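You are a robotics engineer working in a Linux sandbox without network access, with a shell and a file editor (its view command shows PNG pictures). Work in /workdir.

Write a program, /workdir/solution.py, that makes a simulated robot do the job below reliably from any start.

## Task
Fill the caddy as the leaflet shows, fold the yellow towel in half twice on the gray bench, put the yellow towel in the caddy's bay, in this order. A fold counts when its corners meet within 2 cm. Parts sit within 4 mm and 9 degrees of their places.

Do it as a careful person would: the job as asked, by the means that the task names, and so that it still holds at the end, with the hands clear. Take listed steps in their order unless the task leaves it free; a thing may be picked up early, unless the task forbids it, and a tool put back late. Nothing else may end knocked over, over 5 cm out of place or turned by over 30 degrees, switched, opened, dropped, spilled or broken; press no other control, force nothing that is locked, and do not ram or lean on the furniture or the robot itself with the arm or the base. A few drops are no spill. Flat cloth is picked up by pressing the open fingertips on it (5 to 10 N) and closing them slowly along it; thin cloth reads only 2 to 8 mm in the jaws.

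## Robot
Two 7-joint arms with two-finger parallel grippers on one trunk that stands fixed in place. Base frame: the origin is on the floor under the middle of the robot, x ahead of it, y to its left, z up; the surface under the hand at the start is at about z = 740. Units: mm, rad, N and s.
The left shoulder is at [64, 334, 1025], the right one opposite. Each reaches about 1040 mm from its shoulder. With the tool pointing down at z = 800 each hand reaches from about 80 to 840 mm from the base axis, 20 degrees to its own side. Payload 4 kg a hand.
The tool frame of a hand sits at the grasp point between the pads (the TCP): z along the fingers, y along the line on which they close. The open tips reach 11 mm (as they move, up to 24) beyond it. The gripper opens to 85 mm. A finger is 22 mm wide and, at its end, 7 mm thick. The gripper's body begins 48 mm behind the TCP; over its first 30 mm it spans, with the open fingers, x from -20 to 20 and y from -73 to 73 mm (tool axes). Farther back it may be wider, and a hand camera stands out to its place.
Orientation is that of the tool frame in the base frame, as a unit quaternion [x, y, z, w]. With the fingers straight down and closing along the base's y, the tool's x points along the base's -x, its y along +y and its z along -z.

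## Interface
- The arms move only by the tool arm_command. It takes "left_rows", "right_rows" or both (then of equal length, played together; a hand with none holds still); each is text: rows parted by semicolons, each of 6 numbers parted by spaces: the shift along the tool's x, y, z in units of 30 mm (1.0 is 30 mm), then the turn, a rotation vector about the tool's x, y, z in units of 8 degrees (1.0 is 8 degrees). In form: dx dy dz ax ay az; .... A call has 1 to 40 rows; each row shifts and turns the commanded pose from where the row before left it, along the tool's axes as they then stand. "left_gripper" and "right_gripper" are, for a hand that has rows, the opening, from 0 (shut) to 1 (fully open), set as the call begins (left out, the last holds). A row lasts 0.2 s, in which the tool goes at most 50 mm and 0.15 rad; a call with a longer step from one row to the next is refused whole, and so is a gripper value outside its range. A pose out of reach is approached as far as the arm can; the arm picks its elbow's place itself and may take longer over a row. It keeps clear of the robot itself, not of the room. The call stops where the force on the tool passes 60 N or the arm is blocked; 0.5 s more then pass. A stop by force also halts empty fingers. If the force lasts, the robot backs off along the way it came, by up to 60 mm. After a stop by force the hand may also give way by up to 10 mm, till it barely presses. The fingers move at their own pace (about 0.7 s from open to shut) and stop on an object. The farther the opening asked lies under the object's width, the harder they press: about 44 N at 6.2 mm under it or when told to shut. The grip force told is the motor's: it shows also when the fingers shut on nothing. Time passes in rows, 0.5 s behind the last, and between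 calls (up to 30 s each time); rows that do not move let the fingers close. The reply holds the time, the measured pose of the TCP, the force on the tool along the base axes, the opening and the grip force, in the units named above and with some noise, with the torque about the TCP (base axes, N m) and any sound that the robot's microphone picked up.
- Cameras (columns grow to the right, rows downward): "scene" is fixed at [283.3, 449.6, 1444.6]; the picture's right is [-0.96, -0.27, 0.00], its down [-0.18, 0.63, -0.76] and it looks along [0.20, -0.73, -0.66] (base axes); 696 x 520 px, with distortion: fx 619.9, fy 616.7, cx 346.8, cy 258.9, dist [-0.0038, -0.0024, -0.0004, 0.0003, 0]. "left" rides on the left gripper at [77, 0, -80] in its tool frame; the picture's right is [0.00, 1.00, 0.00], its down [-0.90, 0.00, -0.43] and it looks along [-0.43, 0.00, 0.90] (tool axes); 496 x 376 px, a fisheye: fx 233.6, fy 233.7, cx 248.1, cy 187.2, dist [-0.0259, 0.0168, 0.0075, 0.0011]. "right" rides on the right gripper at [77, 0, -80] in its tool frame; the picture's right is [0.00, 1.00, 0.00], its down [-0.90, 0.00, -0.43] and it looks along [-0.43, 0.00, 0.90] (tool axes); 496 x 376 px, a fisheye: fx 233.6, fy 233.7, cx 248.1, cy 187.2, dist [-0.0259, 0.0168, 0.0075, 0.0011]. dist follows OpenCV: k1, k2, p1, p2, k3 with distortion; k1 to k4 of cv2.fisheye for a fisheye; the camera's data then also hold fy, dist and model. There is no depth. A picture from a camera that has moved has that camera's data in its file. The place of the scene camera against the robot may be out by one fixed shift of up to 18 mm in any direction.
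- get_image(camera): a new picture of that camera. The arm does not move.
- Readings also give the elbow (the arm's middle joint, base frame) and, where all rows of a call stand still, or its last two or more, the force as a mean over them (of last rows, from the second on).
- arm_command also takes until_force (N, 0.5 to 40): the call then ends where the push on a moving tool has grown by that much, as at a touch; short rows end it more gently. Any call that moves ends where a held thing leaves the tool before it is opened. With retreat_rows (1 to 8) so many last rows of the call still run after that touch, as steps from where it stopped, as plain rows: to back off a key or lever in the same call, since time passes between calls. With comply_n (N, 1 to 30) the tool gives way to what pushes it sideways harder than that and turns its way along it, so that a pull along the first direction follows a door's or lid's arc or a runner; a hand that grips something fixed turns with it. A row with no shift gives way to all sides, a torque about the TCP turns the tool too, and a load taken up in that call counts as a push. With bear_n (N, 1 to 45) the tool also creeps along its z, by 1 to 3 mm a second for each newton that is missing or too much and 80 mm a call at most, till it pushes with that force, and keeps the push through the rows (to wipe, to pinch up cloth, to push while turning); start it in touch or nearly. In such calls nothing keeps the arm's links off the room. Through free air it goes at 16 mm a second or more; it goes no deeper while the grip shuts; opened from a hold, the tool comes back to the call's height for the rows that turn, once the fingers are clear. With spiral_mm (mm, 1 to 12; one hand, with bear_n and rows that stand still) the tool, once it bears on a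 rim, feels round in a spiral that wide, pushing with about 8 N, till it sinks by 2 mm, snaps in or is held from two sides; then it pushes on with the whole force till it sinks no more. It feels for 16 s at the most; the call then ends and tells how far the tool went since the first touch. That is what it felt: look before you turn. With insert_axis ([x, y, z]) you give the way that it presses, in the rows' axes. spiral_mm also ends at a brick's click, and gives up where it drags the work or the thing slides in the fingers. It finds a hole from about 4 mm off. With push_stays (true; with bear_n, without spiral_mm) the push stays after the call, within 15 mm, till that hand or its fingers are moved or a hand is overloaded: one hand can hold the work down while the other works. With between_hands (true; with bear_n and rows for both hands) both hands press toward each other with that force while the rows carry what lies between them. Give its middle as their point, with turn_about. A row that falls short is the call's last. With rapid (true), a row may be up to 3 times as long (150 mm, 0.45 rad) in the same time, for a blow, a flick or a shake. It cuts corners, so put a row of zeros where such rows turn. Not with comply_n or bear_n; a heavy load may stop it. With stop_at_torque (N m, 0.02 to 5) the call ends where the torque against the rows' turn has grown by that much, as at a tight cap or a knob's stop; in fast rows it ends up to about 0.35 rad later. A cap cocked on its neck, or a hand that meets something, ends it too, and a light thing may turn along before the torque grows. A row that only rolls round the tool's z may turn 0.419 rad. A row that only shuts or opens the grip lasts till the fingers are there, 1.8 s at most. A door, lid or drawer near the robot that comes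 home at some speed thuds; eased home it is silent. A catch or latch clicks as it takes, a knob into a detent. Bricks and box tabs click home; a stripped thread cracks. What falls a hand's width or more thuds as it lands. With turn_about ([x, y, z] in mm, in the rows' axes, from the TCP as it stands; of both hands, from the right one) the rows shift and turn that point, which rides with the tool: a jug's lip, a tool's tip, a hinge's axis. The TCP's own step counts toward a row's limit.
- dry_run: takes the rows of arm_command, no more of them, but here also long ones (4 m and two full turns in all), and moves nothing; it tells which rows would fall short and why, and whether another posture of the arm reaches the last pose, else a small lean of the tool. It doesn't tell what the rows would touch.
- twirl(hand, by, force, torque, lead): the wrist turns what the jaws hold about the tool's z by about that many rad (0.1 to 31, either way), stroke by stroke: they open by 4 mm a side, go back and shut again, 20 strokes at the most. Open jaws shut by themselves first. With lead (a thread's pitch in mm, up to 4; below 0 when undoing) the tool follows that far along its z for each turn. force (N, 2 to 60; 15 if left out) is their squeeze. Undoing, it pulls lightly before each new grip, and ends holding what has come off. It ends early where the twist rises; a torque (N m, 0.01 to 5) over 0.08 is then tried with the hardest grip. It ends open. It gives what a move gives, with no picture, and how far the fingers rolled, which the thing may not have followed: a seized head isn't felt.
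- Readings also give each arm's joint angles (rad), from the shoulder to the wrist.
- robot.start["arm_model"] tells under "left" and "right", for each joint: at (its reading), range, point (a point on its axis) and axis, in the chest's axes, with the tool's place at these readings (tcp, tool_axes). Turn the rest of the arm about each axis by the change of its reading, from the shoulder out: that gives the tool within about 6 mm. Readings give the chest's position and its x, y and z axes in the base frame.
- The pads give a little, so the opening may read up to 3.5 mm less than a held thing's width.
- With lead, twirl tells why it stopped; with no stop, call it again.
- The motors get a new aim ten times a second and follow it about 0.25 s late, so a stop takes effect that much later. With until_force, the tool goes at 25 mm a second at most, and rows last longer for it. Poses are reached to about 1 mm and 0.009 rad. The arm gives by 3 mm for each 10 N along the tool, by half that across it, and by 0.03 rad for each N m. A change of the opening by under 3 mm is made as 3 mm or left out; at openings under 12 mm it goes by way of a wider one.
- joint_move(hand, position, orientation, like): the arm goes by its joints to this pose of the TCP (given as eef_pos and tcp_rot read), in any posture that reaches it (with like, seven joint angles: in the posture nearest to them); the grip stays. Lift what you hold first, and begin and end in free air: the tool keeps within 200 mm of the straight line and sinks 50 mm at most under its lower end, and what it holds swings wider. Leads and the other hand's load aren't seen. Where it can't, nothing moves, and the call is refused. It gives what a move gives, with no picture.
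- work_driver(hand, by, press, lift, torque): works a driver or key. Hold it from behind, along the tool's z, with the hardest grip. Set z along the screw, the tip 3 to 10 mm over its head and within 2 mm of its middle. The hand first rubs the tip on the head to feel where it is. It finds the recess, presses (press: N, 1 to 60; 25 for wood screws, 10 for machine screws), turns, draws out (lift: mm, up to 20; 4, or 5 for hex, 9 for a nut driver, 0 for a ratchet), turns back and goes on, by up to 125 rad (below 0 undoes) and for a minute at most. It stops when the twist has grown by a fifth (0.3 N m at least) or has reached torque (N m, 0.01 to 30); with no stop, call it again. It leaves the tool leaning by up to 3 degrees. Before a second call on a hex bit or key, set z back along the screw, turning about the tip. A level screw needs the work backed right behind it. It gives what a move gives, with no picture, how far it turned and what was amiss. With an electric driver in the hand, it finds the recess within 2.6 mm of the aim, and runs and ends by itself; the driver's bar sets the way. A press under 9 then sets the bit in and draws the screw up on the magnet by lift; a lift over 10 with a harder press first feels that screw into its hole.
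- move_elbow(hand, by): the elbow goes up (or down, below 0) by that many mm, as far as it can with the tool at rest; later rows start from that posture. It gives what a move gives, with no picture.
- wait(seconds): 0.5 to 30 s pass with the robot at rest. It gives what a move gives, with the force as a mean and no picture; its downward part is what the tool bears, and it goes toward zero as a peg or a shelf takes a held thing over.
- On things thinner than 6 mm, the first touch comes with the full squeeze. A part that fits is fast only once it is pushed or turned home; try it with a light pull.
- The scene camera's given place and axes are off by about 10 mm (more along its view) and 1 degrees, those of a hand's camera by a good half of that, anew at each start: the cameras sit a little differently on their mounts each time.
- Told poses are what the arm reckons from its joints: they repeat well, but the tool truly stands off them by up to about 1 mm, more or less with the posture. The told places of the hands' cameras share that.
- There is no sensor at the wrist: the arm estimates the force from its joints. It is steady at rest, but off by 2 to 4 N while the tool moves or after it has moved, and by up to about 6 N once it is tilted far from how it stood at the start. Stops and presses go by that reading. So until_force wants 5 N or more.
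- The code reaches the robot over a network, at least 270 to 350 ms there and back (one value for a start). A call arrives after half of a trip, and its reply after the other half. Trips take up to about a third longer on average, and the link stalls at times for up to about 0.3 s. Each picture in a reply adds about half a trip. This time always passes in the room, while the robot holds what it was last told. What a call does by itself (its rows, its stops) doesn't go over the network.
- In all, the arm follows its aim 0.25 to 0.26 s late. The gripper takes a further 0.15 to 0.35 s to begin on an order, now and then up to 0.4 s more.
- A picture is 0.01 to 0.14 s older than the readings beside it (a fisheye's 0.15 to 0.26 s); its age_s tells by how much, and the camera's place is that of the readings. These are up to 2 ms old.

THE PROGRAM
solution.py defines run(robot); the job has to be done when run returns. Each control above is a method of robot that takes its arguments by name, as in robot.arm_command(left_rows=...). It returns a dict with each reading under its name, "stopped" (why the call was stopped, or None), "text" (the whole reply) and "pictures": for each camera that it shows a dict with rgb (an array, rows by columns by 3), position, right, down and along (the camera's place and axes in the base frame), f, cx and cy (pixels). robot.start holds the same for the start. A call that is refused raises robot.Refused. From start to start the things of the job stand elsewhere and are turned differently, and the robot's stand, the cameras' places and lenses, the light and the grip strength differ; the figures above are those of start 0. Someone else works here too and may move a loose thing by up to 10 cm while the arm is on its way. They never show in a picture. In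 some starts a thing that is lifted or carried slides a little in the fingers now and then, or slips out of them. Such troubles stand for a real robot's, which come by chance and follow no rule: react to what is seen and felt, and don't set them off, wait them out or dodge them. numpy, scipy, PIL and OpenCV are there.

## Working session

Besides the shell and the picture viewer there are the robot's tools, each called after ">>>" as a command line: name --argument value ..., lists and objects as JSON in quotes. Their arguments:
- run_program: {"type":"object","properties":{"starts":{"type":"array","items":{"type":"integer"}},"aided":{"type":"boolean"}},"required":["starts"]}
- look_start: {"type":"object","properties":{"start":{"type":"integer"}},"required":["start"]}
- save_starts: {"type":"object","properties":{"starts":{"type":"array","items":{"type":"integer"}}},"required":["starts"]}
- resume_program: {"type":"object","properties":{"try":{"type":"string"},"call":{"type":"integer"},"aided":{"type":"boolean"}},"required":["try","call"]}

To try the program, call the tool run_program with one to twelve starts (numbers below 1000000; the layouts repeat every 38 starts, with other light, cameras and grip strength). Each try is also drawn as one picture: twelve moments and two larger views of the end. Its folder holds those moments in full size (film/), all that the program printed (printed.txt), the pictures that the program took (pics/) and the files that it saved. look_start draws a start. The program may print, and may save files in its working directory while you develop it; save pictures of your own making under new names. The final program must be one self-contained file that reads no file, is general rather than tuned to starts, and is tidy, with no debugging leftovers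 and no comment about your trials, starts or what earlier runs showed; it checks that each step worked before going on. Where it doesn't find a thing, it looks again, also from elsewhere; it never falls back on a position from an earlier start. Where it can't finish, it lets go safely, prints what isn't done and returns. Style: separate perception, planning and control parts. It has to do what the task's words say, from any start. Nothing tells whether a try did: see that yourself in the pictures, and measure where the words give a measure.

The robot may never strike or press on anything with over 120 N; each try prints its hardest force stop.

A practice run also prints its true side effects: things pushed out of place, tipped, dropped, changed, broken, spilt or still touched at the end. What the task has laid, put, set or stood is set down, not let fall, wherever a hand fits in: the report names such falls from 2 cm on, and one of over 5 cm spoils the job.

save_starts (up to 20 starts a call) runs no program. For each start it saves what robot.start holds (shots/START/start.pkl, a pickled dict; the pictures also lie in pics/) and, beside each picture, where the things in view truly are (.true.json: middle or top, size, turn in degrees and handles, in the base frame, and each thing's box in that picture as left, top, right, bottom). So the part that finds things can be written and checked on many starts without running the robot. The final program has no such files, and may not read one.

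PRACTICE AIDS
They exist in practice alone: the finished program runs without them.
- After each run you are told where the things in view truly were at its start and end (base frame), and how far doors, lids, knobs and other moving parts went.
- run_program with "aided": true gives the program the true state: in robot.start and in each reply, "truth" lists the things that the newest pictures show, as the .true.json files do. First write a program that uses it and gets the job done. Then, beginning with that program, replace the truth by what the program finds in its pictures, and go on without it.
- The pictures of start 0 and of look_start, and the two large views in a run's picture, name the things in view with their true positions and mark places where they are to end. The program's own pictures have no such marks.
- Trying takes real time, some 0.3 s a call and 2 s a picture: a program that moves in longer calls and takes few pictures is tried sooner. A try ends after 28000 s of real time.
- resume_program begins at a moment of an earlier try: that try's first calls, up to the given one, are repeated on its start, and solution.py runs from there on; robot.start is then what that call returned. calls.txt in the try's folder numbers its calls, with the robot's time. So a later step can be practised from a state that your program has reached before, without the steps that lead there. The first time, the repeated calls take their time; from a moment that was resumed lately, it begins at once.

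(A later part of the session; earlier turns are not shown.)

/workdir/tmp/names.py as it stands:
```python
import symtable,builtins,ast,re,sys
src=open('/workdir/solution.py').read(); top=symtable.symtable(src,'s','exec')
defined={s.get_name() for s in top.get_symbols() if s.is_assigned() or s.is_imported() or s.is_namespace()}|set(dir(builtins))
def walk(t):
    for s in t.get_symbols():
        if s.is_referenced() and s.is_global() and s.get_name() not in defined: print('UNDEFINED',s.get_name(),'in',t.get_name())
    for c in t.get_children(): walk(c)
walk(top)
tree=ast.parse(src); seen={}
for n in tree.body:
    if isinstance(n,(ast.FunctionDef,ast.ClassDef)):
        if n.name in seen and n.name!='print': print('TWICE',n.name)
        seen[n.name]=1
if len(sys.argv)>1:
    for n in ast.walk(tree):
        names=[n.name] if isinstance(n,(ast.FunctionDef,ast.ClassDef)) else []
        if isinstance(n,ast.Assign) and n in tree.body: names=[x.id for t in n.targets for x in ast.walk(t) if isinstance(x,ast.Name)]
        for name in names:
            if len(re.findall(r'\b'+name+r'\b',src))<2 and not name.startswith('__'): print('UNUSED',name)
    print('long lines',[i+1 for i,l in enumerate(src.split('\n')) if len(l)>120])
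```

```bash
cd /workdir; for s in 200 205 210; do echo "== $s"; grep -E '^(!!|>> PLAN|> seek|> confirm )' runs/066_start$s/log.txt | cut -c1-170; done; tail -1 runs/066_start200/log.txt | cut -c1-60
```

```text
== 200
> confirm red rib True 0.50 err[ 1.3 -1.9  0.2] tilt 0.0/0 yaw -0.6
> confirm blue rib True 0.60 err[-0.1 -2.2  0.2] tilt 0.0/0 yaw -0.8
> confirm bamboo rib True 0.46 err[-0.1 -2.1  0.2] tilt 0.0/0 yaw -0.5
> confirm slip brush True 0.48 err[ 0.8 -1.5  0. ] tilt 0.0/0
> seek slip jar True 0.67 err[ 1.  -1.2  0. ] tilt 0.0/0
> seek texture roller True 0.68 err[ 0.9 -1.8  0. ] tilt 0.0/0
> seek round stamp True 0.71 err[-0.2 -1.6  0. ] tilt 0.0/0
> seek square stamp True 0.55 err[ 0.8 -1.2  0. ] tilt 0.0/0 yaw -0.2
>> PLAN red rib 1.4 [ 665.3 -463.9  799.3] 92/0 -> [ 544.6 -129.4  796.3] 90/0 28
> confirm red rib True 0.78 err[ 0.1 -2.   0.2] tilt 0.0/0 yaw 0.1
> confirm red rib True 0.70 err[ 0.8 -2.2  0.2] tilt 0.0/0 yaw -0.2
> confirm red rib True 0.69 err[ 0.7 -2.3  0.2] tilt 0.0/0 yaw -0.3
!! DROP red rib 10/13 t103.7 caddy [-56.1  51.6  33. ] board [-51.7 341.3  33. ] tilt 0
!! red rib: dropped on purpose
> seek red rib True 0.71 err[ 1.9 -1.3  0.2] tilt 0.9/0 yaw -0.1
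!! SEATED red rib 121.1
>> PLAN blue rib 3.2 [ 749.9 -460.2  799.3] 92/0 -> [ 504.8 -129.3  796.3] 90/0 28
> confirm blue rib True 0.75 err[ 0.  -2.1  0.2] tilt 0.0/0 yaw -0.0
> confirm blue rib True 0.76 err[ 0.7 -2.4  0.2] tilt 0.0/0 yaw -0.7
> confirm blue rib True 0.70 err[ 0.7 -2.4  0.2] tilt 0.0/0 yaw -0.7
!! DROP blue rib 12/16 t146.4 caddy [-96.1  51.5  33. ] board [-91.7 343.1  33. ] tilt 0
!! blue rib: dropped on purpose
> seek blue rib True 0.75 err[ 1.9 -1.2  0.2] tilt 0.5/0 yaw 0.1
!! SEATED blue rib 163.8
>> PLAN bamboo rib 1.5 [ 706.9 -462.1  799.3] 93/0 -> [ 464.9 -129.2  796.3] 90/0 28
> confirm bamboo rib True 0.47 err[ 0.7 -2.3  0.2] tilt 0.0/0 yaw -0.5
> confirm bamboo rib True 0.48 err[ 0.7 -2.3  0.2] tilt 0.0/0 yaw -0.5
> confirm bamboo rib True 0.40 err[ 0.7 -2.3  0.2] tilt 0.0/0 yaw -0.5
!! DROP bamboo rib 5/15 t184.4 caddy [   4.3 -168.4    3. ] board [ -1.5 118.9   3. ] tilt 90
!! bamboo rib: dropped on purpose
> seek bamboo rib True 0.55 err[ 0.7 -0.5  0. ] tilt 90.0/90 yaw 26.6
>> PLAN bamboo rib 7.6 [ 606.  -355.3  758.3] -71/40 -> [ 502.  -517.3  769.1] -90/-50 85.0
> confirm bamboo rib True 0.68 err[ 0. -1.  0.] tilt 90.0/90 yaw 26.2
> confirm bamboo rib True 0.61 err[ 0.5 -0.8  0. ] tilt 90.0/90 yaw 26.6
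> confirm bamboo rib True 0.67 err[ 0.3 -0.9  0. ] tilt 90.0/90 yaw 26.5
> confirm bamboo rib True 0.38 err[ 0.  -1.7  0.2] tilt 0.0/0 yaw 1.0
>> PLAN bamboo rib 3.8 [ 502.  -502.7  799.3] 1/0 -> [ 464.9 -129.2  796.3] 90/0 16
> confirm bamboo rib True 0.39 err[ 0.6 -0.8  0.2] tilt 0.0/0 yaw 0.5
> confirm bamboo rib True 0.47 err[ 0.5 -1.5  0.2] tilt 0.0/0 yaw 0.0
> confirm bamboo rib True 0.42 err[ 0.5 -1.5  0.2] tilt 0.0/0 yaw -0.0
!! SEATED bamboo rib 273.4
>> PLAN slip brush 0.6 [ 472.8 -432.5  850.4] -13/0 -> [ 503.2 -231.8  847.4] 15/0 33
> confirm slip brush False 0.48 err[-1.2 -5.5  0. ] tilt 0.0/4
!! slip brush: it is not where it was
> seek slip brush False None
> seek slip brush False None
> seek slip brush True 0.46 err[ 0.9 -2.1 -2.5] tilt 4.1/4
> seek slip brush False None
> seek slip brush True 0.46 err[ 0.9 -2.1 -2.5] tilt 4.1/4
> seek slip brush False None
> seek slip brush True 0.46 err[ 0.9 -2.1 -2.5] tilt 4.1/4
> seek slip brush False None
> seek slip brush True 0.46 err[229.8 467.7 -45.6] tilt 123.0/4
> seek slip brush False None
> seek slip brush False None
> seek slip brush False None
> seek slip brush False None
> seek slip brush False None
!! FAILED the slip brush was not found
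>> PLAN slip jar 0.5 [ 665.  -538.2  794.9] 41/0 -> [ 534.3 -200.   791.9] 90/0 59
> confirm slip jar True 0.72 err[ 1.3 -1.3  0. ] tilt 0.0/0
> confirm slip jar True 0.59 err[ 2.3 -0.6  0. ] tilt 0.0/0
> confirm slip jar True 0.65 err[ 1.6 -1.2  0. ] tilt 0.0/0
!! DROP slip jar 6/14 t446.4 caddy [  15.6 -231.6   34. ] board [ 6.7 55.4 34. ] tilt 0
!! slip jar: dropped on purpose
> seek slip jar True 0.65 err[ 1.  -1.3  0. ] tilt 0.0/0
>> PLAN slip jar 0.4 [ 615.  -412.3  794.9] 58/0 -> [ 534.3 -200.   791.9] 90/0 59
> confirm slip jar True 0.70 err[ 1.7 -0.6  0. ] tilt 0.0/0
> confirm slip jar True 0.59 err[ 2.2 -0.   0. ] tilt 0.0/0
> confirm slip jar True 0.66 err[ 1.9 -0.5  0. ] tilt 0.0/0
!! SEATED slip jar 488.2
>> PLAN round stamp 0.9 [ 451.8 -607.6  792.2] 12/-0 -> [ 470.4 -195.9  798.2] 75/-0 42
> confirm round stamp False 0.71 err[27.8 35.4  0. ] tilt 0.0/0
!! round stamp: it is not where it was
> seek round stamp True 0.62 err[ 0.1 -1.6  0. ] tilt 0.0/0
>> PLAN round stamp 0.9 [ 421.1 -648.6  792.2] 12/0 -> [ 470.4 -195.9  798.2] 75/0 42
> confirm round stamp True 0.59 err[-0.2 -1.6  0. ] tilt 0.0/0
> confirm round stamp True 0.31 err[ 0.3 -1.8  0. ] tilt 0.0/0
> confirm round stamp True 0.46 err[-0.1 -1.8  0. ] tilt 0.0/0
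!! DROP round stamp 11/16 t532.5 caddy [-138.2 -168.8   12. ] board [-144.4  125.2   12. ] tilt 96
!! round stamp: dropped on purpose
> seek round stamp True 0.73 err[ 1.1 -1.4  0.2] tilt 96.9/96
>> PLAN round stamp 5.1 [ 461.  -371.1  766.8] -90/-42 -> [ 580.6 -711.1  785.8] -120/55 42
> confirm round stamp True 0.57 err[ 0.1 -1.8  0.2] tilt 96.9/96
> confirm round stamp True 0.38 err[-0.3 -5.1  0.2] tilt 96.9/96
> confirm round stamp True 0.47 err[-0.1 -2.5  0.2] tilt 96.9/96
> confirm round stamp False 0.00 err[-31.  39.  14.] tilt 0.0/96
!! round stamp: it is not as it was set down
> seek round stamp True 0.70 err[ 0.1 -2.2  0.2] tilt 96.9/96
>> PLAN round stamp 2.9 [ 593.5 -753.7  766.9] -55/3 -> [ 505.6 -648.3  766.9] 30/3 48
> confirm round stamp True 0.59 err[-0.1 -1.5  0.2] tilt 96.9/96
> confirm round stamp True 0.46 err[-0.8 -1.5  0.2] tilt 96.9/96
> confirm round stamp True 0.53 err[-0.6 -1.6  0.2] tilt 96.9/96
> confirm round stamp False 0.00 err[-4.   1.  -8.8] tilt 96.9/96
!! round stamp: it is not as it was set down
> seek round stamp True 0.62 err[ 0.2 -1.7  0.6] tilt 94.8/96
!! enough
== 205
> confirm red rib True 0.67 err[0.7 0.3 0.2] tilt 0.0/0 yaw 1.3
> confirm blue rib True 0.75 err[0.6 0.2 0.2] tilt 0.0/0 yaw 0.0
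> confirm bamboo rib True 0.48 err[ 0.6 -0.1  0.2] tilt 0.0/0 yaw 0.4
> confirm slip brush True 0.41 err[ 0.6 -0.7  0. ] tilt 0.0/0
> seek slip jar True 0.73 err[0.4 1.4 0. ] tilt 0.0/0
> seek texture roller True 0.68 err[0.8 0.4 0. ] tilt 0.0/0
> seek round stamp True 0.71 err[ 0.3 -0.   0. ] tilt 0.0/0
> seek square stamp True 0.56 err[0.6 0.6 0. ] tilt 0.0/0 yaw 0.3
>> PLAN slip jar 1.6 [ 714.3 -672.6  785.4] 0/15 -> [ 449.8 -399.1  791.4] 75/15 59
> confirm slip jar True 0.75 err[0.7 0.3 0. ] tilt 0.0/0
> confirm slip jar True 0.74 err[0.8 0.1 0. ] tilt 0.0/0
> confirm slip jar True 0.79 err[0.7 0.2 0. ] tilt 0.0/0
!! DROP slip jar 15/17 t69.8 caddy [-65.2 -20.7  31. ] board [-44.2 185.2  31. ] tilt 0
!! slip jar: dropped on purpose
> seek slip jar True 0.63 err[0.7 0.3 0. ] tilt 1.3/0
!! SEATED slip jar 88.0
>> PLAN texture roller 0.3 [ 434.8 -740.6  807.2] -60/0 -> [ 455.6 -457.9  813.2] -30/0 42
> confirm texture roller True 0.69 err[ 0.8 -0.8  0. ] tilt 0.0/0
> confirm texture roller True 0.69 err[ 0.9 -0.7  0. ] tilt 0.0/0
> confirm texture roller True 0.73 err[ 0.9 -0.8  0. ] tilt 0.0/0
!! DROP texture roller 5/12 t108.4 caddy [ -74.8 -271.7   42. ] board [-55.1 -65.7  42. ] tilt 0
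!! texture roller: dropped on purpose
> seek texture roller True 0.74 err[-0.2 -0.1  0. ] tilt 0.0/0
>> PLAN texture roller 0.3 [ 440.8 -647.1  816.2] -55/0 -> [ 455.6 -457.9  813.2] -30/0 42
> confirm texture roller True 0.79 err[-0.3 -0.2  0. ] tilt 0.0/0
> confirm texture roller True 0.72 err[ 0.3 -0.9  0. ] tilt 0.0/0
> confirm texture roller True 0.79 err[-0.1 -0.4  0. ] tilt 0.0/0
!! SEATED texture roller 154.4
>> PLAN round stamp 0.9 [ 384.7 -705.5  791.7] -46/-15 -> [ 390.1 -393.2  797.7] -15/-15 42
> confirm round stamp True 0.68 err[-0.   0.1  0. ] tilt 0.0/0
> confirm round stamp True 0.55 err[-0.1 -0.2  0. ] tilt 0.0/0
> confirm round stamp True 0.64 err[-0.2 -0.1  0. ] tilt 0.0/0
!! DROP round stamp 15/17 t176.3 caddy [-129.3  -16.4   32. ] board [-108.2  189.7   32. ] tilt 0
!! round stamp: dropped on purpose
> seek round stamp True 0.49 err[ 0.4 -0.2  0. ] tilt 1.3/0
!! SEATED round stamp 192.4
>> PLAN square stamp 0.8 [ 422.6 -593.4  801.2] -50/0 -> [ 387.  -455.2  798.2] 15/0 42
> confirm square stamp True 0.51 err[0.2 0.5 0. ] tilt 0.0/0 yaw 0.9
> confirm square stamp True 0.51 err[0.3 0.1 0. ] tilt 0.0/0 yaw 1.3
> confirm square stamp True 0.53 err[0.2 0.2 0. ] tilt 0.0/0 yaw 1.2
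!! DROP square stamp 6/14 t213.2 caddy [-106.6 -166.4   35. ] board [-86.3  39.5  35. ] tilt 0
!! square stamp: dropped on purpose
> seek square stamp True 0.54 err[ 0.1 -0.1  0. ] tilt 0.0/0 yaw 0.8
>> PLAN square stamp 1.1 [ 412.1 -543.7  805.7] -28/-15 -> [ 390.4 -455.2  802.7] 0/-15 42
> confirm square stamp True 0.56 err[-0.2 -0.4  0. ] tilt 0.0/0 yaw 0.4
> confirm square stamp True 0.57 err[-0.3 -0.4  0. ] tilt 0.0/0 yaw -0.1
> confirm square stamp True 0.60 err[-0.3 -0.4  0. ] tilt 0.0/0 yaw 0.0
!! SEATED square stamp 260.1
>> PLAN slip brush 0.8 [ 360.6 -540.7  850.4] -29/0 -> [ 419.1 -428.   847.4] -15/0 33
> confirm slip brush True 0.50 err[1.5 0.4 0. ] tilt 0.0/0
> confirm slip brush True 0.31 err[ 2.  -1.1  0. ] tilt 0.0/0
> confirm slip brush True 0.39 err[ 0.4 -0.1  0. ] tilt 0.0/0
!! DROP slip brush 5/9 t278.0 caddy [ -51.9 -140.8   15. ] board [-32.1  65.1  15. ] tilt 90
!! slip brush: dropped on purpose
> seek slip brush False None
> seek slip brush False None
> seek slip brush False None
> seek slip brush True 0.50 err[ 79.1 272.6  21.1] tilt 118.9/90
> seek slip brush False None
> seek slip brush True 0.50 err[ 79.1 272.6  21.1] tilt 118.9/90
> seek slip brush False None
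> seek slip brush False None
> seek slip brush False None
> seek slip brush False None
> seek slip brush False None
> seek slip brush False None
!! FAILED the slip brush was not found
>> PLAN red rib 1.2 [ 550.7 -579.7  799.3] -89/0 -> [ 460.1 -325.   796.3] -90/0 28
> confirm red rib True 0.73 err[-0.2 -1.1  0.2] tilt 0.0/0 yaw -0.8
> confirm red rib True 0.55 err[-0.  -2.3  0.2] tilt 0.0/0 yaw -0.6
> confirm red rib True 0.70 err[ 0.  -1.1  0.2] tilt 0.0/0 yaw -0.1
!! DROP red rib 5/12 t418.7 caddy [  32.1 -159.9   24. ] board [52.3 46.2 24. ] tilt 90
!! red rib: dropped on purpose
> seek red rib True 0.79 err[ 0.6 -0.7 -1. ] tilt 93.9/90 yaw -20.7
!! FAILED there is no way to take hold of the red rib
>> PLAN blue rib 1.7 [ 636.6 -579.8  799.3] -90/0 -> [ 420.3 -325.1  796.3] -90/0 28
> confirm blue rib True 0.74 err[-0.5 -1.2  0.2] tilt 0.0/0 yaw -0.8
> confirm blue rib True 0.74 err[ 0.1 -1.3  0.2] tilt 0.0/0 yaw 0.0
> confirm blue rib True 0.74 err[ 0.1 -0.8  0.2] tilt 0.0/0 yaw 0.0
!! DROP blue rib 9/14 t458.9 caddy [-64.6  26.2  68. ] board [-43.3 233.2  68. ] tilt 36
!! blue rib: dropped on purpose
> seek blue rib True 0.67 err[-1.8 -4.4 -6. ] tilt 21.3/36 yaw -2.8
>> PLAN blue rib 1.8 [ 448.  -349.6  824.4] -93/1 -> [ 420.3 -329.6  795.5] -90/-20 28
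> confirm blue rib True 0.72 err[-2.2  0.1 -4.2] tilt 32.3/36 yaw -0.4
> confirm blue rib True 0.79 err[-0.7  0.3 -4.5] tilt 32.5/36 yaw -0.1
> confirm blue rib True 0.76 err[-0.9 -0.6 -1.1] tilt 35.3/36 yaw -0.1
!! SEATED blue rib 505.2
== 210
> confirm red rib True 0.69 err[-0.5  0.4  0.2] tilt 0.0/0 yaw 0.2
> confirm blue rib True 0.77 err[-0.1  0.   0.2] tilt 0.0/0 yaw 1.4
> confirm bamboo rib True 0.37 err[-0.1  0.1  0.2] tilt 0.0/0 yaw -0.0
> confirm slip brush True 0.43 err[0.1 0.5 0. ] tilt 0.0/0
> seek slip jar True 0.72 err[-0.3  0.6  0. ] tilt 0.0/0
> seek texture roller True 0.68 err[ 0.3  0.5 -0.2] tilt 90.0/90
> seek round stamp True 0.66 err[-0.2  0.1  0. ] tilt 0.0/0
> seek square stamp True 0.77 err[-0.6  0.3  0. ] tilt 0.0/0 yaw -0.1
>> PLAN red rib 2.0 [ 449.5 -579.6  799.3] -90/0 -> [ 389.5 -277.7  796.3] -78/0 28
> confirm red rib True 0.74 err[-1.1 -1.5  0.2] tilt 0.0/0 yaw -1.0
> confirm red rib True 0.65 err[ 0.1 -1.5  0.2] tilt 0.0/0 yaw -0.0
> confirm red rib True 0.58 err[ 0.  -0.8  0.2] tilt 0.0/0 yaw -0.1
!! DROP red rib 9/12 t70.4 caddy [-55.  50.  33.] board [ -6.2 302.7  33. ] tilt 0
!! red rib: dropped on purpose
> seek red rib True 0.69 err[0.4 0.1 0.2] tilt 0.4/0 yaw 0.1
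!! SEATED red rib 91.1
>> PLAN blue rib 3.5 [ 535.9 -580.   799.3] -89/0 -> [ 350.5 -286.1  796.3] -78/0 28
> confirm blue rib True 0.74 err[-1.  -2.   0.2] tilt 0.0/0 yaw -0.7
> confirm blue rib True 0.76 err[ 0.1 -1.9  0.2] tilt 0.0/0 yaw 0.0
> confirm blue rib True 0.68 err[ 0.  -1.2  0.2] tilt 0.0/0 yaw 0.0
!! DROP blue rib 11/15 t114.7 caddy [-94.8  50.5  33. ] board [-45.1 295.1  33. ] tilt 0
!! blue rib: dropped on purpose
> seek blue rib True 0.74 err[0.2 0.1 0.2] tilt 0.9/0 yaw 0.2
!! SEATED blue rib 135.6
>> PLAN slip brush 1.4 [ 262.6 -541.9  849.9] -45/-15 -> [ 374.4 -387.2  846.9] -3/-15 33
> confirm slip brush True 0.48 err[1.6 0.4 0. ] tilt 0.0/0
> confirm slip brush False 0.48 err[1.6 0.4 0. ] tilt 0.0/0
!! slip brush: it is not where it was
> seek slip brush False None
> seek slip brush True 0.47 err[-0.3  0.3  0. ] tilt 0.0/0
> seek slip brush False None
> seek slip brush True 0.52 err[152.9 397.  -44.8] tilt 119.1/0
> seek slip brush False None
> seek slip brush True 0.56 err[160.6 455.1  -9. ] tilt 0.0/0
> seek slip brush False None
> seek slip brush True 0.56 err[160.6 455.1  -9. ] tilt 0.0/0
> seek slip brush False None
> seek slip brush True 0.56 err[160.6 455.1  -9. ] tilt 0.0/0
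> seek slip brush False None
> seek slip brush False None
> seek slip brush False None
> seek slip brush False None
> seek slip brush False None
!! FAILED the slip brush was not found
>> PLAN bamboo rib 3.7 [ 492.9 -579.9  799.3] -90/0 -> [ 311.5 -294.6  796.3] -78/0 28
> confirm bamboo rib True 0.49 err[ 0.  -1.2  0.2] tilt 0.0/0 yaw -0.0
> confirm bamboo rib True 0.39 err[ 0.  -1.2  0.2] tilt 0.0/0 yaw -0.0
> confirm bamboo rib True 0.39 err[ 0.  -1.2  0.2] tilt 0.0/0 yaw -0.0
!! DROP bamboo rib 8/14 t383.8 caddy [-55.5 -37.8  25. ] board [ 11.9 217.2  25. ] tilt 90
!! bamboo rib: dropped on purpose
> seek bamboo rib True 0.43 err[  27.4 -209.2   11.3] tilt 0.0/90 yaw -6.1
>> PLAN bamboo rib 4.1 [ 434.4 -573.2  799.3] 90/0 -> [ 311.5 -294.6  796.3] 102/0 28
> confirm bamboo rib True 0.19 err[  23.9 -209.7   11.3] tilt 0.0/90 yaw -6.1
> confirm bamboo rib True 0.22 err[  23.8 -207.6   11.3] tilt 0.0/90 yaw -5.8
> confirm bamboo rib True 0.22 err[  23.8 -207.6   11.3] tilt 0.0/90 yaw -5.8
!! bamboo rib: the jaws did not close on it
> seek bamboo rib False None
> seek bamboo rib False None
> seek bamboo rib False None
> seek bamboo rib False None
> seek bamboo rib False None
> seek bamboo rib True 0.43 err[ 29.8 345.   -9.6] tilt 61.8/90 yaw -12.3
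> seek bamboo rib False None
> seek bamboo rib True 0.46 err[ 94.2 300.2  -2.3] tilt 70.1/90 yaw 26.7
> seek bamboo rib False None
> seek bamboo rib False None
> seek bamboo rib True 0.41 err[ 99.3 293.3   2.5] tilt 64.1/90 yaw 23.9
> seek bamboo rib False None
> seek bamboo rib False None
!! FAILED the bamboo rib was not found
>> PLAN square stamp 1.2 [ 457.4 -760.   791.7] -74/-15 -> [ 347.9 -421.3  797.7] -18/-15 42
> confirm square stamp True 0.63 err[-0.5  0.7  0. ] tilt 0.0/0 yaw -0.1
> confirm square stamp True 0.58 err[-0.2  0.2  0. ] tilt 0.0/0 yaw -1.4
> confirm square stamp True 0.63 err[-0.3  0.6  0. ] tilt 0.0/0 yaw -0.5
!! DROP square stamp 9/13 t560.8 caddy [-124.1 -123.3   26. ] board [-37.1 119.1  26. ] tilt 0
!! square stamp: dropped on purpose
> seek square stamp True 0.67 err[-0.1 -0.3  0. ] tilt 0.0/0 yaw 1.5
>> PLAN square stamp 1.3 [ 359.5 -465.3  796.7] -61/-15 -> [ 346.9 -422.7  802.7] -48/-15 42
> confirm square stamp True 0.63 err[-0.3  0.2  0. ] tilt 0.0/0 yaw 0.3
> confirm square stamp True 0.60 err[-0.2  0.2  0. ] tilt 0.0/0 yaw -0.3
> confirm square stamp True 0.65 err[-0.2  0.3  0. ] tilt 0.0/0 yaw -0.0
!! SEATED square stamp 606.8
> seek texture roller True 0.73 err[-0.  -0.1 -0.2] tilt 90.0/90
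>> PLAN texture roller 6.3 [ 452.9 -682.6  767.6] -90/35 -> [ 428.4 -401.1  797.6] 27/-55 42
> confirm texture roller True 0.71 err[-0.2 -0.3 -0.2] tilt 90.0/90
> confirm texture roller True 0.73 err[-0.2 -0.3 -0.2] tilt 90.0/90
> confirm texture roller True 0.76 err[-0.2 -0.3 -0.2] tilt 90.0/90
!! DROP texture roller 8/24 t646.9 caddy [-194.9 -334.7   10. ] board [ -62.  -102.9   10. ] tilt 90
!! texture roller: dropped on purpose
> seek texture roller True 0.65 err[ 0.1 -0.2 -0.2] tilt 90.0/90
!! enough
  #299 arm_c t663.5 r1254 r[ 400.2 -559.7 1090.2] F[-0.8 -1.
```

```bash
cd /workdir; ls; ls src; wc -l src/*; cat build.sh
```

```text
__pycache__
build.sh
camlib.py
dev.py
exp
kin.py
lg.sh
lib0.py
lib1.py
montage.py
pics
rs.sh
runs
sheet.py
shots
solution.py
src
start0
tab.py
tmp
top.py
vw.py
00_head.py
10_geom.py
15_models.py
20_view.py
22_furniture.py
24_parts.py
26_scene.py
28_towel.py
30_kin.py
32_room.py
34_grips.py
36_cloth.py
40_arm.py
42_survey.py
44_pack.py
46_fold.py
50_job.py
90_dev.py
    11 src/00_head.py
   110 src/10_geom.py
   158 src/15_models.py
   179 src/20_view.py
   235 src/22_furniture.py
   293 src/24_parts.py
   191 src/26_scene.py
   176 src/28_towel.py
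   106 src/30_kin.py
   109 src/32_room.py
   225 src/34_grips.py
   239 src/36_cloth.py
   158 src/40_arm.py
   125 src/42_survey.py
   206 src/44_pack.py
   384 src/46_fold.py
    33 src/50_job.py
    39 src/90_dev.py
  2977 total
#!/bin/bash
# build.sh [experiment...]: concatenate the sources into solution.py
cd /workdir
if [ -n "$1" ]; then cat $(ls src/[0-8]*.py) src/90_dev.py $(for e in "$@"; do echo exp/$e.py; done) > solution.py; else cat $(ls src/[0-8]*.py) > solution.py; fi
python3 -m py_compile solution.py && wc -l solution.py
python3 tmp/names.py
```

```bash
cd /workdir; cat src/26_scene.py src/42_survey.py
```

```text
# ============================================================================
# Perception: what is known about the things on the bench
# ============================================================================

LIKELY = 0.4  # least likeness at which a part counts as seen


def least_likeness(part):
    """Bamboo hardly stands out from the wood that it is expected on."""
    return LIKELY - 0.1 * (part.mark == "bamboo")


class Scene:
    """The places of the furniture and the parts, kept up to date from views."""

    def __init__(self, bench, caddy, board, leaflet):
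        self.bench, self.caddy, self.board, self.leaflet = bench, caddy, board, leaflet
        self.parts = {}

    def hole(self, part):
        return self.caddy @ Pose([*part.hole[:2], FLOOR_Z - BENCH_Z])

    def stand(self, part):
        return self.board @ Pose([*part.stand, BOARD_Z - BENCH_Z])

    def on_bench(self, points, margin=0.0):
        x0, x1, y0, y1 = self.bench
        x, y = points[..., 0], points[..., 1]
        return (x > x0 + margin) & (x < x1 - margin) & (y > y0 + margin) & (y < y1 - margin)

    def levels(self, point):
        """Heights of the flat tops on which a thing at this point may rest."""
        in_caddy, on_board = self.caddy.local(point)[:2], self.board.local(point)[:2]
        if (np.abs(in_caddy) < CADDY_HALF).all():
            return [INSERT_Z] if in_caddy[0] < INSERT_END else [FLOOR_Z]
        return [BENCH_Z, BOARD_Z] if (np.abs(on_board) < np.add(BOARD_HALF, 5)).all() else [BENCH_Z]

    def is_seated(self, part, sway=12.0):
        """Does a part stand in its hole, with its middle no more than `sway` out of the upright?"""
        if part not in self.parts:
            return False
        pose, hole = self.parts[part].pose, self.hole(part)
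        if part.is_reversible and tilt_of(pose) > 90:
            pose = reversed_pose(part, pose)
        turn = abs(wrap(pose.yaw - hole.yaw, 360 / part.turns)) if part.turns else 0.0
        return (distance(pose.p, hole.p) < 4.5 and max(tilt_of(pose), turn) < 9
                and distance(pose.apply(part.middle), hole.apply(part.middle)) < sway)

    def furniture(self):
        """Convex shapes of everything but the parts, the towel and the bench."""
        x, y = CADDY_HALF
        caddy = [(-x, x, -y, y, FLOOR_Z), (-x, INSERT_END, -y, y, INSERT_Z), (-x, WALL - x, -y, y, RIM_Z),
                 (x - WALL, x, -y, y, RIM_Z), (-x, x, -y, WALL - y, RIM_Z), (-x, x, y - WALL, y, RIM_Z)]
        x, y = BOARD_HALF
        board = [(-x, x, -y, y, BOARD_Z), (*RACK, RACK_Z), (*BRUSH_BLOCK, RACK_Z)]
        return [frame.apply(box_corners(*box[:4], 0, box[4] - BENCH_Z))
                for frame, boxes in ((self.caddy, caddy), (self.board, board)) for box in boxes] + self.leaflet_steps()

    def leaflet_steps(self):
        x, y = np.add(LEAFLET_HALF, 3)
        return [self.leaflet.apply(box_corners(x * (2 * s - 1), x, -y, y, 0, (s + 0.02) * LEAFLET_HEIGHT))
                for s in np.arange(0, 1, 0.025)]

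    def part_shapes(self, without=None):
        return [shape for part, found in self.parts.items() if part is not without for shape in part.shapes(found.pose)]

    def lookalikes(self, view, colour):
        """Mask of where a view has other things in this colour: the leaflet, wood, holes and the floor."""
        x, y = np.add(LEAFLET_HALF, 5)
        shapes = [self.leaflet.apply(np.vstack([box_corners(-x, x, -y, y, 0, 0)[::2],
                                                box_corners(x, x, -y, y, 0, LEAFLET_HEIGHT + 5)[:4]]))]
        if colour == "bamboo":
            furniture = self.furniture()
            shapes += [furniture[1], *furniture[6:9]]
        if colour in ("black", "brown"):
            shapes += [self.caddy.apply(box_corners(x - a, x + a, y - b, y + b, 20, 21))
                       for x, y, a, b in (part.hole for part in KIT)]
            return view.cover(shapes) | ~self.on_bench(view.ground, 4)
        return view.cover(shapes, 5)

    def sights(self, part, views, near=None):
        """The views' sights of a part. Other parts hide it; with `near`, only those in front of that point."""
        sights = []
        for view in views:
            shapes = self.part_shapes(without=part)
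            if near is not None:
                depth = distance(near, view.camera.p) + 10
                shapes = [shape for shape in shapes if distance(shape.mean(axis=0), view.camera.p) < depth]
            sights.append(Sight(view, part, view.cover(shapes, 3), partial(self.lookalikes, view)))
        return sights

    def confirm(self, part, views, allowance=0.0):
        """Renew a part's place if the views show it about where it was."""
        old = self.parts[part]
        sights = self.sights(part, views, old.pose.apply(part.middle))
        ways = ON_A_LEVEL if old.level else 0.4 * ANY_WAY
        options = [track(sights, old.pose, 0.3 * ways, old.floor, FINE), track(sights, old.pose, ways, old.floor)]
        scores = [likeness(sights, pose, old.floor) - 0.02 * min(distance(pose.p, old.pose.p), 4) for pose in options]
        if max(scores) < least_likeness(part) - allowance:
            return False
        pose = options[int(np.argmax(scores))]
        if part.is_blade and old.floor == RACK_Z:
            pose = self.place_in_rack(part, pose)
        self.parts[part] = replace(old, pose=pose, likeness=max(scores))
        return True

    def place_in_rack(self, part, seen):
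        """The coloured ribs tell where the rack is, and the rack tells where the bamboo rib is."""
        if part.mark == "bamboo":
            return self.stand(part) if distance(seen.p, self.stand(part).p) < 6 else seen
        self.board = self.board.shifted(seen.p - self.stand(part).p)
        return seen

    def finding_in_hole(self, part, views):
        """How a part that is in its hole stands or leans there."""
        hole, findings = self.hole(part), []
        sights = self.sights(part, views, hole.apply(part.middle))
        ways = np.vstack([0.05 * ON_A_LEVEL, turning_ways(part, hole, hole.p + 7 * UP, 0.05 * np.eye(3)[:2])])
        askew = sorted((hole @ pose for pose in part.askew()), key=lambda pose: -likeness(sights, pose, INSERT_Z))
        for start in [hole] + askew[:3]:
            pose = track(sights, start, ways, INSERT_Z, (5, 4, 3) + FINE)
            findings.append(Finding(pose, likeness(sights, pose, INSERT_Z), False, INSERT_Z, True))
        return max(findings, key=lambda finding: finding.likeness - 0.003 * tilt_of(finding.pose))

    def confirm_in_hole(self, part, views):
        self.parts[part] = self.finding_in_hole(part, views)
        return self.parts[part].likeness > least_likeness(part) - 0.05 and self.is_seated(part)

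    def confirm_caddy(self, view, held=(), guess=None):
        """Renew the caddy's place from a view, past the shapes of a held thing; False if it isn't there."""
        seated = [part for part in KIT if self.is_seated(part)]
        empty = [part for part in KIT if part not in seated]
        hidden = view.cover(self.part_shapes() + list(held), 7)
        if guess is not None:
            caddy = track_caddy(view, guess, empty, view.cover(held, 7), (9.0, 6.0, 4.0, 2.5, 1.75))
        else:
            caddy = track_caddy(view, self.caddy, empty, hidden) if view.camera.p[2] > INSERT_Z + 70 else self.caddy
        if caddy is None:
            return False
        for part in seated:
            self.parts[part].pose = caddy @ self.caddy.inverse() @ self.parts[part].pose
        self.caddy = caddy
        return True

    def held_pose(self, part, view, expected):
        """The pose of a held part in the tool frame: as expected, unless the view shows that it has slid.

        A blade is seen edge on, which tells too little.
        """
        if part.is_blade:
            return expected
        tool = view.tool
        pose, sights = tool @ expected, self.sights(part, [view], tool.p)
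        pads = tool.apply(vec(0, 0, 12))
        turns = np.array([0.12 * tool.R[:, 1]] + [0.12 * pose.R[:, 2]] * (part.turns == 4))
        ways = np.vstack([np.c_[4 * tool.R.T[[0, 2]], np.zeros((2, 3))], turning_ways(part, pose, pads, turns)])
        best, score = pose, likeness(sights, pose) + 0.15
        guesses = [pose.shifted(-slide * UP) for slide in np.linspace(0, LONGEST_SLIDE, 4)]
        for guess in guesses + [pose.turned(rot_vector(turn), pads) for turn in (*(2.5 * turns), *(-2.5 * turns))]:
            seen = track(sights, guess, ways)
            drift = np.abs(view.project(seen.apply(part.vertices)) - view.project(pose.apply(part.vertices))).max()
            if drift > 2.5 and likeness(sights, seen) > max(score, LIKELY):
                best, score = seen, likeness(sights, seen)
        return tool.inverse() @ best

    def seek(self, part, views, around=None, radius=0.0):
        """Search the views for a part, anywhere or round a point, and note its place if it is there."""
        self.parts.pop(part, None)
        x0, _, y0, _ = self.bench
        grid = Grid(x0 - 10, x0 + 640, y0, y0 + 1100, 3.0)
        allowed = np.abs(self.leaflet.local(grid.points(BENCH_Z))[..., :2]) > LEAFLET_HALF
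        allowed = allowed.any(axis=-1)
        if around is not None:
            allowed &= np.hypot(grid.x - around[0], grid.y - around[1]) < radius
        findings = search(self.sights(part, views), grid, allowed, self.levels)
        if around is not None and distance(around[:2], self.hole(part).p[:2]) < radius:
            findings.append(self.finding_in_hole(part, views))
        findings = [found for found in findings if found.likeness > LIKELY]
        if findings:
            self.parts[part] = max(findings, key=Finding.merit)
        return part in self.parts

    def check_stands(self, views):
        """Note which parts stand in the drying board."""
        for part in KIT:
            if part.stand and part not in self.parts:
                self.parts[part] = Finding(self.stand(part), 0.0, True, RACK_Z)
                if not self.confirm(part, views, 0.05):
                    del self.parts[part]


# ============================================================================
# Control: looking round
# ============================================================================

PARKED = {"left": Pose([400, 330, 1090], hand_down(-20)), "right": Pose([400, -560, 1090], hand_down(10))}
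SURVEY = ((380, -650, 0), (660, -650, 15), (660, -350, 25), (380, -350, 0))
SECOND_SURVEY = ((640, -150, 30), (300, -150, 10), (300, -500, 10), (560, -480, 20))
BENCH_SPOTS = ((40, 450), (40, 220), (250, 220), (440, 220), (440, 470), (250, 450), (250, 700), (40, 700), (250, 930))


def sweep(arm, stations):
    """Views from high over the bench, before anything is known about it."""
    views = []
    for x, y, lean in stations:
        R = hand_down(10, lean)
        goal = Pose(vec(x, y, 1130) - R @ CAMERA_AT, R)
        arm.run(arm.reach.way(arm.aim, [goal], arm.joints)[0])
        if not arm.is_at(goal):
            arm.regroup(goal)
        views.append(arm.look())
    return views


def rise_and_park(arm):
    goals = [arm.pose.at_height(max(arm.pose.p[2], SAFE_Z)), PARKED[arm.side]]
    arm.run(arm.reach.way(arm.aim, goals, arm.joints)[0])
    if not arm.is_at(goals[-1]):
        arm.regroup(goals[-1])


def survey(rig):
    """Find the furniture; tells the scene and the views of it."""
    arm, views = rig.right, []
    rise_and_park(rig.left)
    for stations in (SURVEY, SECOND_SURVEY):
        views += sweep(arm, stations)
        caddy = find_caddy(views)
        furniture = caddy and (find_board(views, caddy), find_leaflet(views, caddy))
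        if furniture and all(furniture):
            break
    else:
        raise Trouble("the caddy, the drying board or the leaflet was not found")
    return Scene(find_bench(views), caddy, *furniture), views


def find_parts(arm, scene, views):
    """Calibrate the camera on the caddy's insert, and find the parts in the survey's views or in new ones."""
    calibrate_camera(arm, scene, views)
    scene.bench = find_bench(views)
    scene.board = find_board(views, scene.caddy) or scene.board
    scene.leaflet = find_leaflet(views, scene.caddy) or scene.leaflet
    scene.check_stands(views)
    for part in KIT:
        if part not in scene.parts and not scene.seek(part, views):
            comb_bench(arm, scene, part, views)


def calibrate_camera(arm, scene, far):
    """Find how the camera sits on its mount, and with it the caddy's exact place."""
    insert = scene.caddy.apply(vec(-95, 0, 20))
    relief = Relief(scene, extra=KIT[-1].shapes(scene.stand(KIT[-1])))
    for turn in (0, 15):
        near = []
        for facing, aside, height in ((0, 130, 290), (-80, 0, 175), (0, -50, 185), (80, 0, 175)):
            point = insert + vec(0, aside, 0)
            camera = point + height * (UP + 0.25 * heading(facing + turn))
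            near.append(arm.look_at(point, camera, relief, facing + turn))
        fit = calibrate([view for view in near if view], far, scene.caddy, KIT, arm.mount)
        if fit is not None:
            arm.mount, scene.caddy = fit
            return
    raise Trouble(f"the {arm.side} camera could not be set by the caddy's insert")


def comb_bench(arm, scene, part, views=None):
    """Look over the bench place by place till a part is found."""
    x0, _, y0, _ = scene.bench
    views = [] if views is None else views
    for dx, dy in BENCH_SPOTS:
        point = vec(x0 + dx, y0 + dy, BENCH_Z)
        view = arm.look_at(point, point + 330 * UP, Relief(scene))
        if view is not None:
            views.append(view)
            if scene.seek(part, views[-6:]) and inspect(arm, scene, part, scene.parts[part].pose.apply(part.middle)):
                return
    raise Trouble(f"the {part.name} was not found")


def inspect(arm, scene, part, point, radius=60.0):
    """Look for a part round a point from three sides."""
    point, relief = at_height(point, BENCH_Z + 15), Relief(scene)
    height = 220 + 0.5 * radius
    offsets = [0.4 * height * heading(angle) + height * UP for angle in (180, -60, 60)]
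    views = [arm.look_at(point, point + offset, relief) for offset in offsets]
    views = [view for view in views if view]
    if len(views) < 2 or not scene.seek(part, views, point, radius):
        return False
    scene.parts[part].inspected = True
    return True


def view_caddy(arm, scene, aside, height, load=None):
    middle = scene.caddy.p
    pose = vantage(arm.reach, Relief(scene), middle, middle + vec(0, aside, height), arm.joints)
    if pose is None:
        raise Trouble("the caddy cannot be seen")
    arm.go(pose, Relief(scene), load=load)
    return arm.look()


def find_caddy_again(arm, scene, load=None):
    """Look for the caddy from high up, with the points of a load in the tool frame."""
    views = [view_caddy(arm, scene, aside, 380, load) for aside in (-70, 70)]
    guess = find_caddy(views)
    if guess is None or not any(scene.confirm_caddy(view, [] if load is None else [view.tool.apply(load)], guess)
                                for view in views):
        raise Trouble("the caddy was not found again")


def watch_caddy(arm, scene):
    """Make sure of the caddy's place."""
    if not scene.confirm_caddy(view_caddy(arm, scene, 0, 300)):
        find_caddy_again(arm, scene)
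```

```bash
cd /workdir; cat src/44_pack.py
```

```text
# ============================================================================
# Control: filling the caddy
# ============================================================================

HOLE_DEPTH = INSERT_Z - FLOOR_Z
# Where a part is tried if it lands on its hole's rim: along the pads, and across them.
PROBES = ((0, 0), (1.6, 0), (-1.6, 0), (0, 1.3), (0, -1.3), (3.2, 0), (-3.2, 0), (4.8, 0), (-4.8, 0), (0, 0))
BLADE_PROBES = ((0, 0), (0, 1.3), (0, -1.3), (1.8, 0), (-1.8, 0), (0, 0))
HOVER = HOLE_DEPTH + LONGEST_SLIDE + 6  # how far over its place a part is looked at before it is lowered


class Packer:
    """Takes the parts to their holes, one by one."""

    def __init__(self, arm, scene):
        self.arm, self.scene = arm, scene
        self.misses = []  # the grasps that have led to trouble

    def fill(self):
        for _ in range(3):
            for part in KIT:
                self.seat(part)
            if self.check():
                return
        raise Trouble("the parts do not stay in their holes")

    def seat(self, part):
        for sway in (5, 5, 5, 5, 12, 12, 12, 12, 12):
            if self.scene.is_seated(part, sway):
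                return
            self.advance(part)
        raise Trouble(f"the {part.name} could not be set in its hole")

    def check(self):
        """Look the filled caddy over; a part that it does not show is sought."""
        arm, scene = self.arm, self.scene
        watch_caddy(arm, scene)
        views = [view_caddy(arm, scene, aside, 260) for aside in (-110, 110)]
        for part in KIT:
            if scene.finding_in_hole(part, views).likeness < 0.2:
                self.find_again(part, scene.hole(part).p, 170)
        return all(map(scene.is_seated, KIT))

    def advance(self, part):
        """Move a part once, and find out where that has left it."""
        arm, scene = self.arm, self.scene
        found = scene.parts[part]
        if tilt_of(found.pose) > 3 and not found.inspected:
            self.find_again(part, found.pose.apply(part.middle), 60)
        plan = plan_step(arm.reach, scene, part, self.misses)
        if plan is None:
            return self.drag(part)
        try:
            held = self.pick(part, plan)
            if distance(plan.target.p, scene.hole(part).p) < 1:
                self.insert(part, plan, held)
            else:
                self.set_down(part, plan.grip, plan.target, held)
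        except Trouble as trouble:
            print(f"{part.name}: {trouble}")
            self.misses.append(plan.start @ plan.grip.tool)
            last = arm.pose.p if part not in scene.parts else scene.parts[part].pose.p
            self.let_go(part)
            self.find_again(part, last, 170)

    def drag(self, part):
        """Bear on a part that leaves the fingers no room, and draw it out into the open."""
        arm, way = self.arm, plan_drag(self.arm.reach, self.scene, part)
        if way is None:
            raise Trouble(f"there is no way to take hold of the {part.name}")
        arm.go(way[0].shifted(25 * UP), Relief(self.scene), 0)
        arm.move(way[0].shifted(-8 * UP), until_force=6)
        arm.hold_still(4, bear_n=6)
        arm.shift(way[1].p - way[0].p, step=4, bear_n=6)
        arm.shift(60 * UP, step=20)
        self.find_again(part, way[1].p, 100)

    def find_again(self, part, near, radius):
        if not inspect(self.arm, self.scene, part, near, radius):
            comb_bench(self.arm, self.scene, part)

    def let_go(self, part):
        """Open the jaws, after lowering whatever is still in them till it rests, and rise."""
        arm = self.arm
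        if part not in self.scene.parts and arm.holds():
            arm.move(arm.pose.at_height(BENCH_Z), until_force=8)
        arm.set_opening(min(arm.width + 16, FULL_OPENING))
        arm.shift(max(880 - arm.pose.p[2], 20) * UP, step=25)

    def sighted(self, part, plan, views, allowance=0.0):
        """Keep a plan on its part, which the last of the views must still show; tells the pose of the grasp."""
        before = self.scene.parts[part]
        if not self.scene.confirm(part, views[-1:], allowance):
            raise Trouble("it is not where it was")
        if len(views) > 1:
            self.scene.parts[part] = before
            self.scene.confirm(part, views, allowance)
        plan.start = self.scene.parts[part].pose @ before.pose.inverse() @ plan.start
        return plan.start @ plan.grip.tool

    def pick(self, part, plan):
        """Grip a part and lift it off; tells its pose in the tool frame."""
        arm, grip, relief = self.arm, plan.grip, Relief(self.scene)
        above = (plan.start @ grip.tool).shifted(70 * UP)
        arm.go(beside(arm.reach, above, 70) if part.is_slim else above, relief, grip.opening)
        views = [arm.look()]
        found_there_again = any(distance(miss.p, (plan.start @ grip.tool).p) < 30 for miss in self.misses)
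        grasp = self.sighted(part, plan, views, 0.12 * found_there_again)
        arm.move(grasp.shifted(70 * UP), grasp.shifted(55 * UP), settle=0)
        if arm.move(grasp, until_force=12):
            raise Trouble("the fingers met something")
        grasp = self.sighted(part, plan, views + [arm.look()], 0.17)
        if not arm.is_at(grasp, 1.5):
            arm.move(grasp, step=4)
        held = centred(part, arm.pose.inverse() @ plan.start, grip)
        arm.set_opening(0)
        if abs(arm.width - grip.width) > 3.5:
            raise Trouble("the jaws did not close on it")
        del self.scene.parts[part]
        arm.shift(25 * UP, step=12, settle=0)
        return held

    def carry(self, part, target, held):
        """Bring a held part over a target pose; tells a view from there and how it now sits in the fingers."""
        arm, above = self.arm, (target @ held.inverse()).shifted(HOVER * UP)
        arm.go(above, Relief(self.scene), load=load_points(part, held, above))
        view = arm.look()
        if not arm.holds():
            raise Trouble("it slipped from the fingers")
        return view, self.scene.held_pose(part, view, held)

    def insert(self, part, plan, held):
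        arm, scene = self.arm, self.scene
        target = scene.caddy.inverse() @ plan.target
        for _ in range(3):
            view, held = self.carry(part, scene.caddy @ target, held)
            if not scene.confirm_caddy(view, part.shapes(arm.pose @ held)):
                find_caddy_again(arm, scene, load_points(part, held, arm.pose))
            place = scene.caddy @ target @ held.inverse()
            if distance(arm.pose.p[:2], place.p[:2]) < 8 and arm.is_at(place.shifted(HOVER * UP), LONGEST_SLIDE + 5):
                break
        # A slim part that was taken square stops short only if it has slid down in the fingers, which is not seen.
        if not (self.feel_into_hole(part, place) or part.is_slim and tilt_of(plan.start) < 3):
            return self.set_aside(part, replace(plan.grip, tool=held.inverse()), held)
        scene.parts[part] = Finding(scene.hole(part), 0.0, False)
        if not scene.confirm_in_hole(part, self.release(plan.grip)):
            scene.parts[part].pose = scene.hole(part).shifted(10 * UP)
            raise Trouble("it does not stand in its hole")

    def feel_into_hole(self, part, place):
        """Lower a held part into its hole, trying round about if it lands on the rim; tells whether it went in.

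        A blade that stops part way down may have turned in the fingers on an end of its slot.
        """
        arm, first = self.arm, None
        across = unit(at_height(place.R[:, 1], 0))
        for along, sideways in BLADE_PROBES if part.is_blade else PROBES:
            bottom = place.shifted(along * np.cross(across, UP) + sideways * across)
            if first is not None:
                arm.shift(5 * UP, settle=0)
            arm.move(bottom.at_height(arm.aim.p[2]), step=8)
            for force in (8, 14):
                arm.move(bottom.shifted(-3 * UP), until_force=force)
                short = arm.pose.p[2] - bottom.p[2]
                if short < 2.5 or abs(short - HOLE_DEPTH) < 3:
                    break
            if not arm.holds():
                raise Trouble("it slipped from the fingers")
            first = short if first is None else first
            if short < max(first, HOLE_DEPTH) - 4:
                return short < 2.5 or not part.is_blade
        return False

    def set_aside(self, part, grip, held):
        """Stand a part that does not go in on a free spot, from where it can be taken square."""
        arm, scene = self.arm, self.scene
        arm.shift(25 * UP, step=12)
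        spot, _ = best_target(arm.reach, Relief(scene), grip, aside_targets(arm.reach, scene, part, 0), arm.joints)
        if spot is None:
            raise Trouble("it did not go into its hole")
        self.set_down(part, grip, spot, held)

    def set_down(self, part, grip, target, held):
        arm = self.arm
        _, held = self.carry(part, target, held)
        place = target @ held.inverse()
        arm.move(place.at_height(arm.aim.p[2]), step=10)
        for force in (7, 14):
            arm.move(place.shifted(-8 * UP), until_force=force)
            if arm.pose.p[2] < place.p[2] + 3 and not part.is_blade:
                break
        self.scene.parts[part] = Finding(target, 0.0, True, inspected=True)
        if not self.scene.confirm(part, self.release(grip)):
            raise Trouble("it is not as it was set down")

    def release(self, grip):
        """Ease off, open the jaws and rise; tells two views of what they held."""
        arm = self.arm
        arm.move(arm.pose, settle=0)
        arm.set_opening(grip.release)
        arm.shift(85 * UP, step=20)
        views = [arm.look()]
        arm.go(beside(arm.reach, arm.aim, 90), Relief(self.scene))
        return views + [arm.look()]
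```

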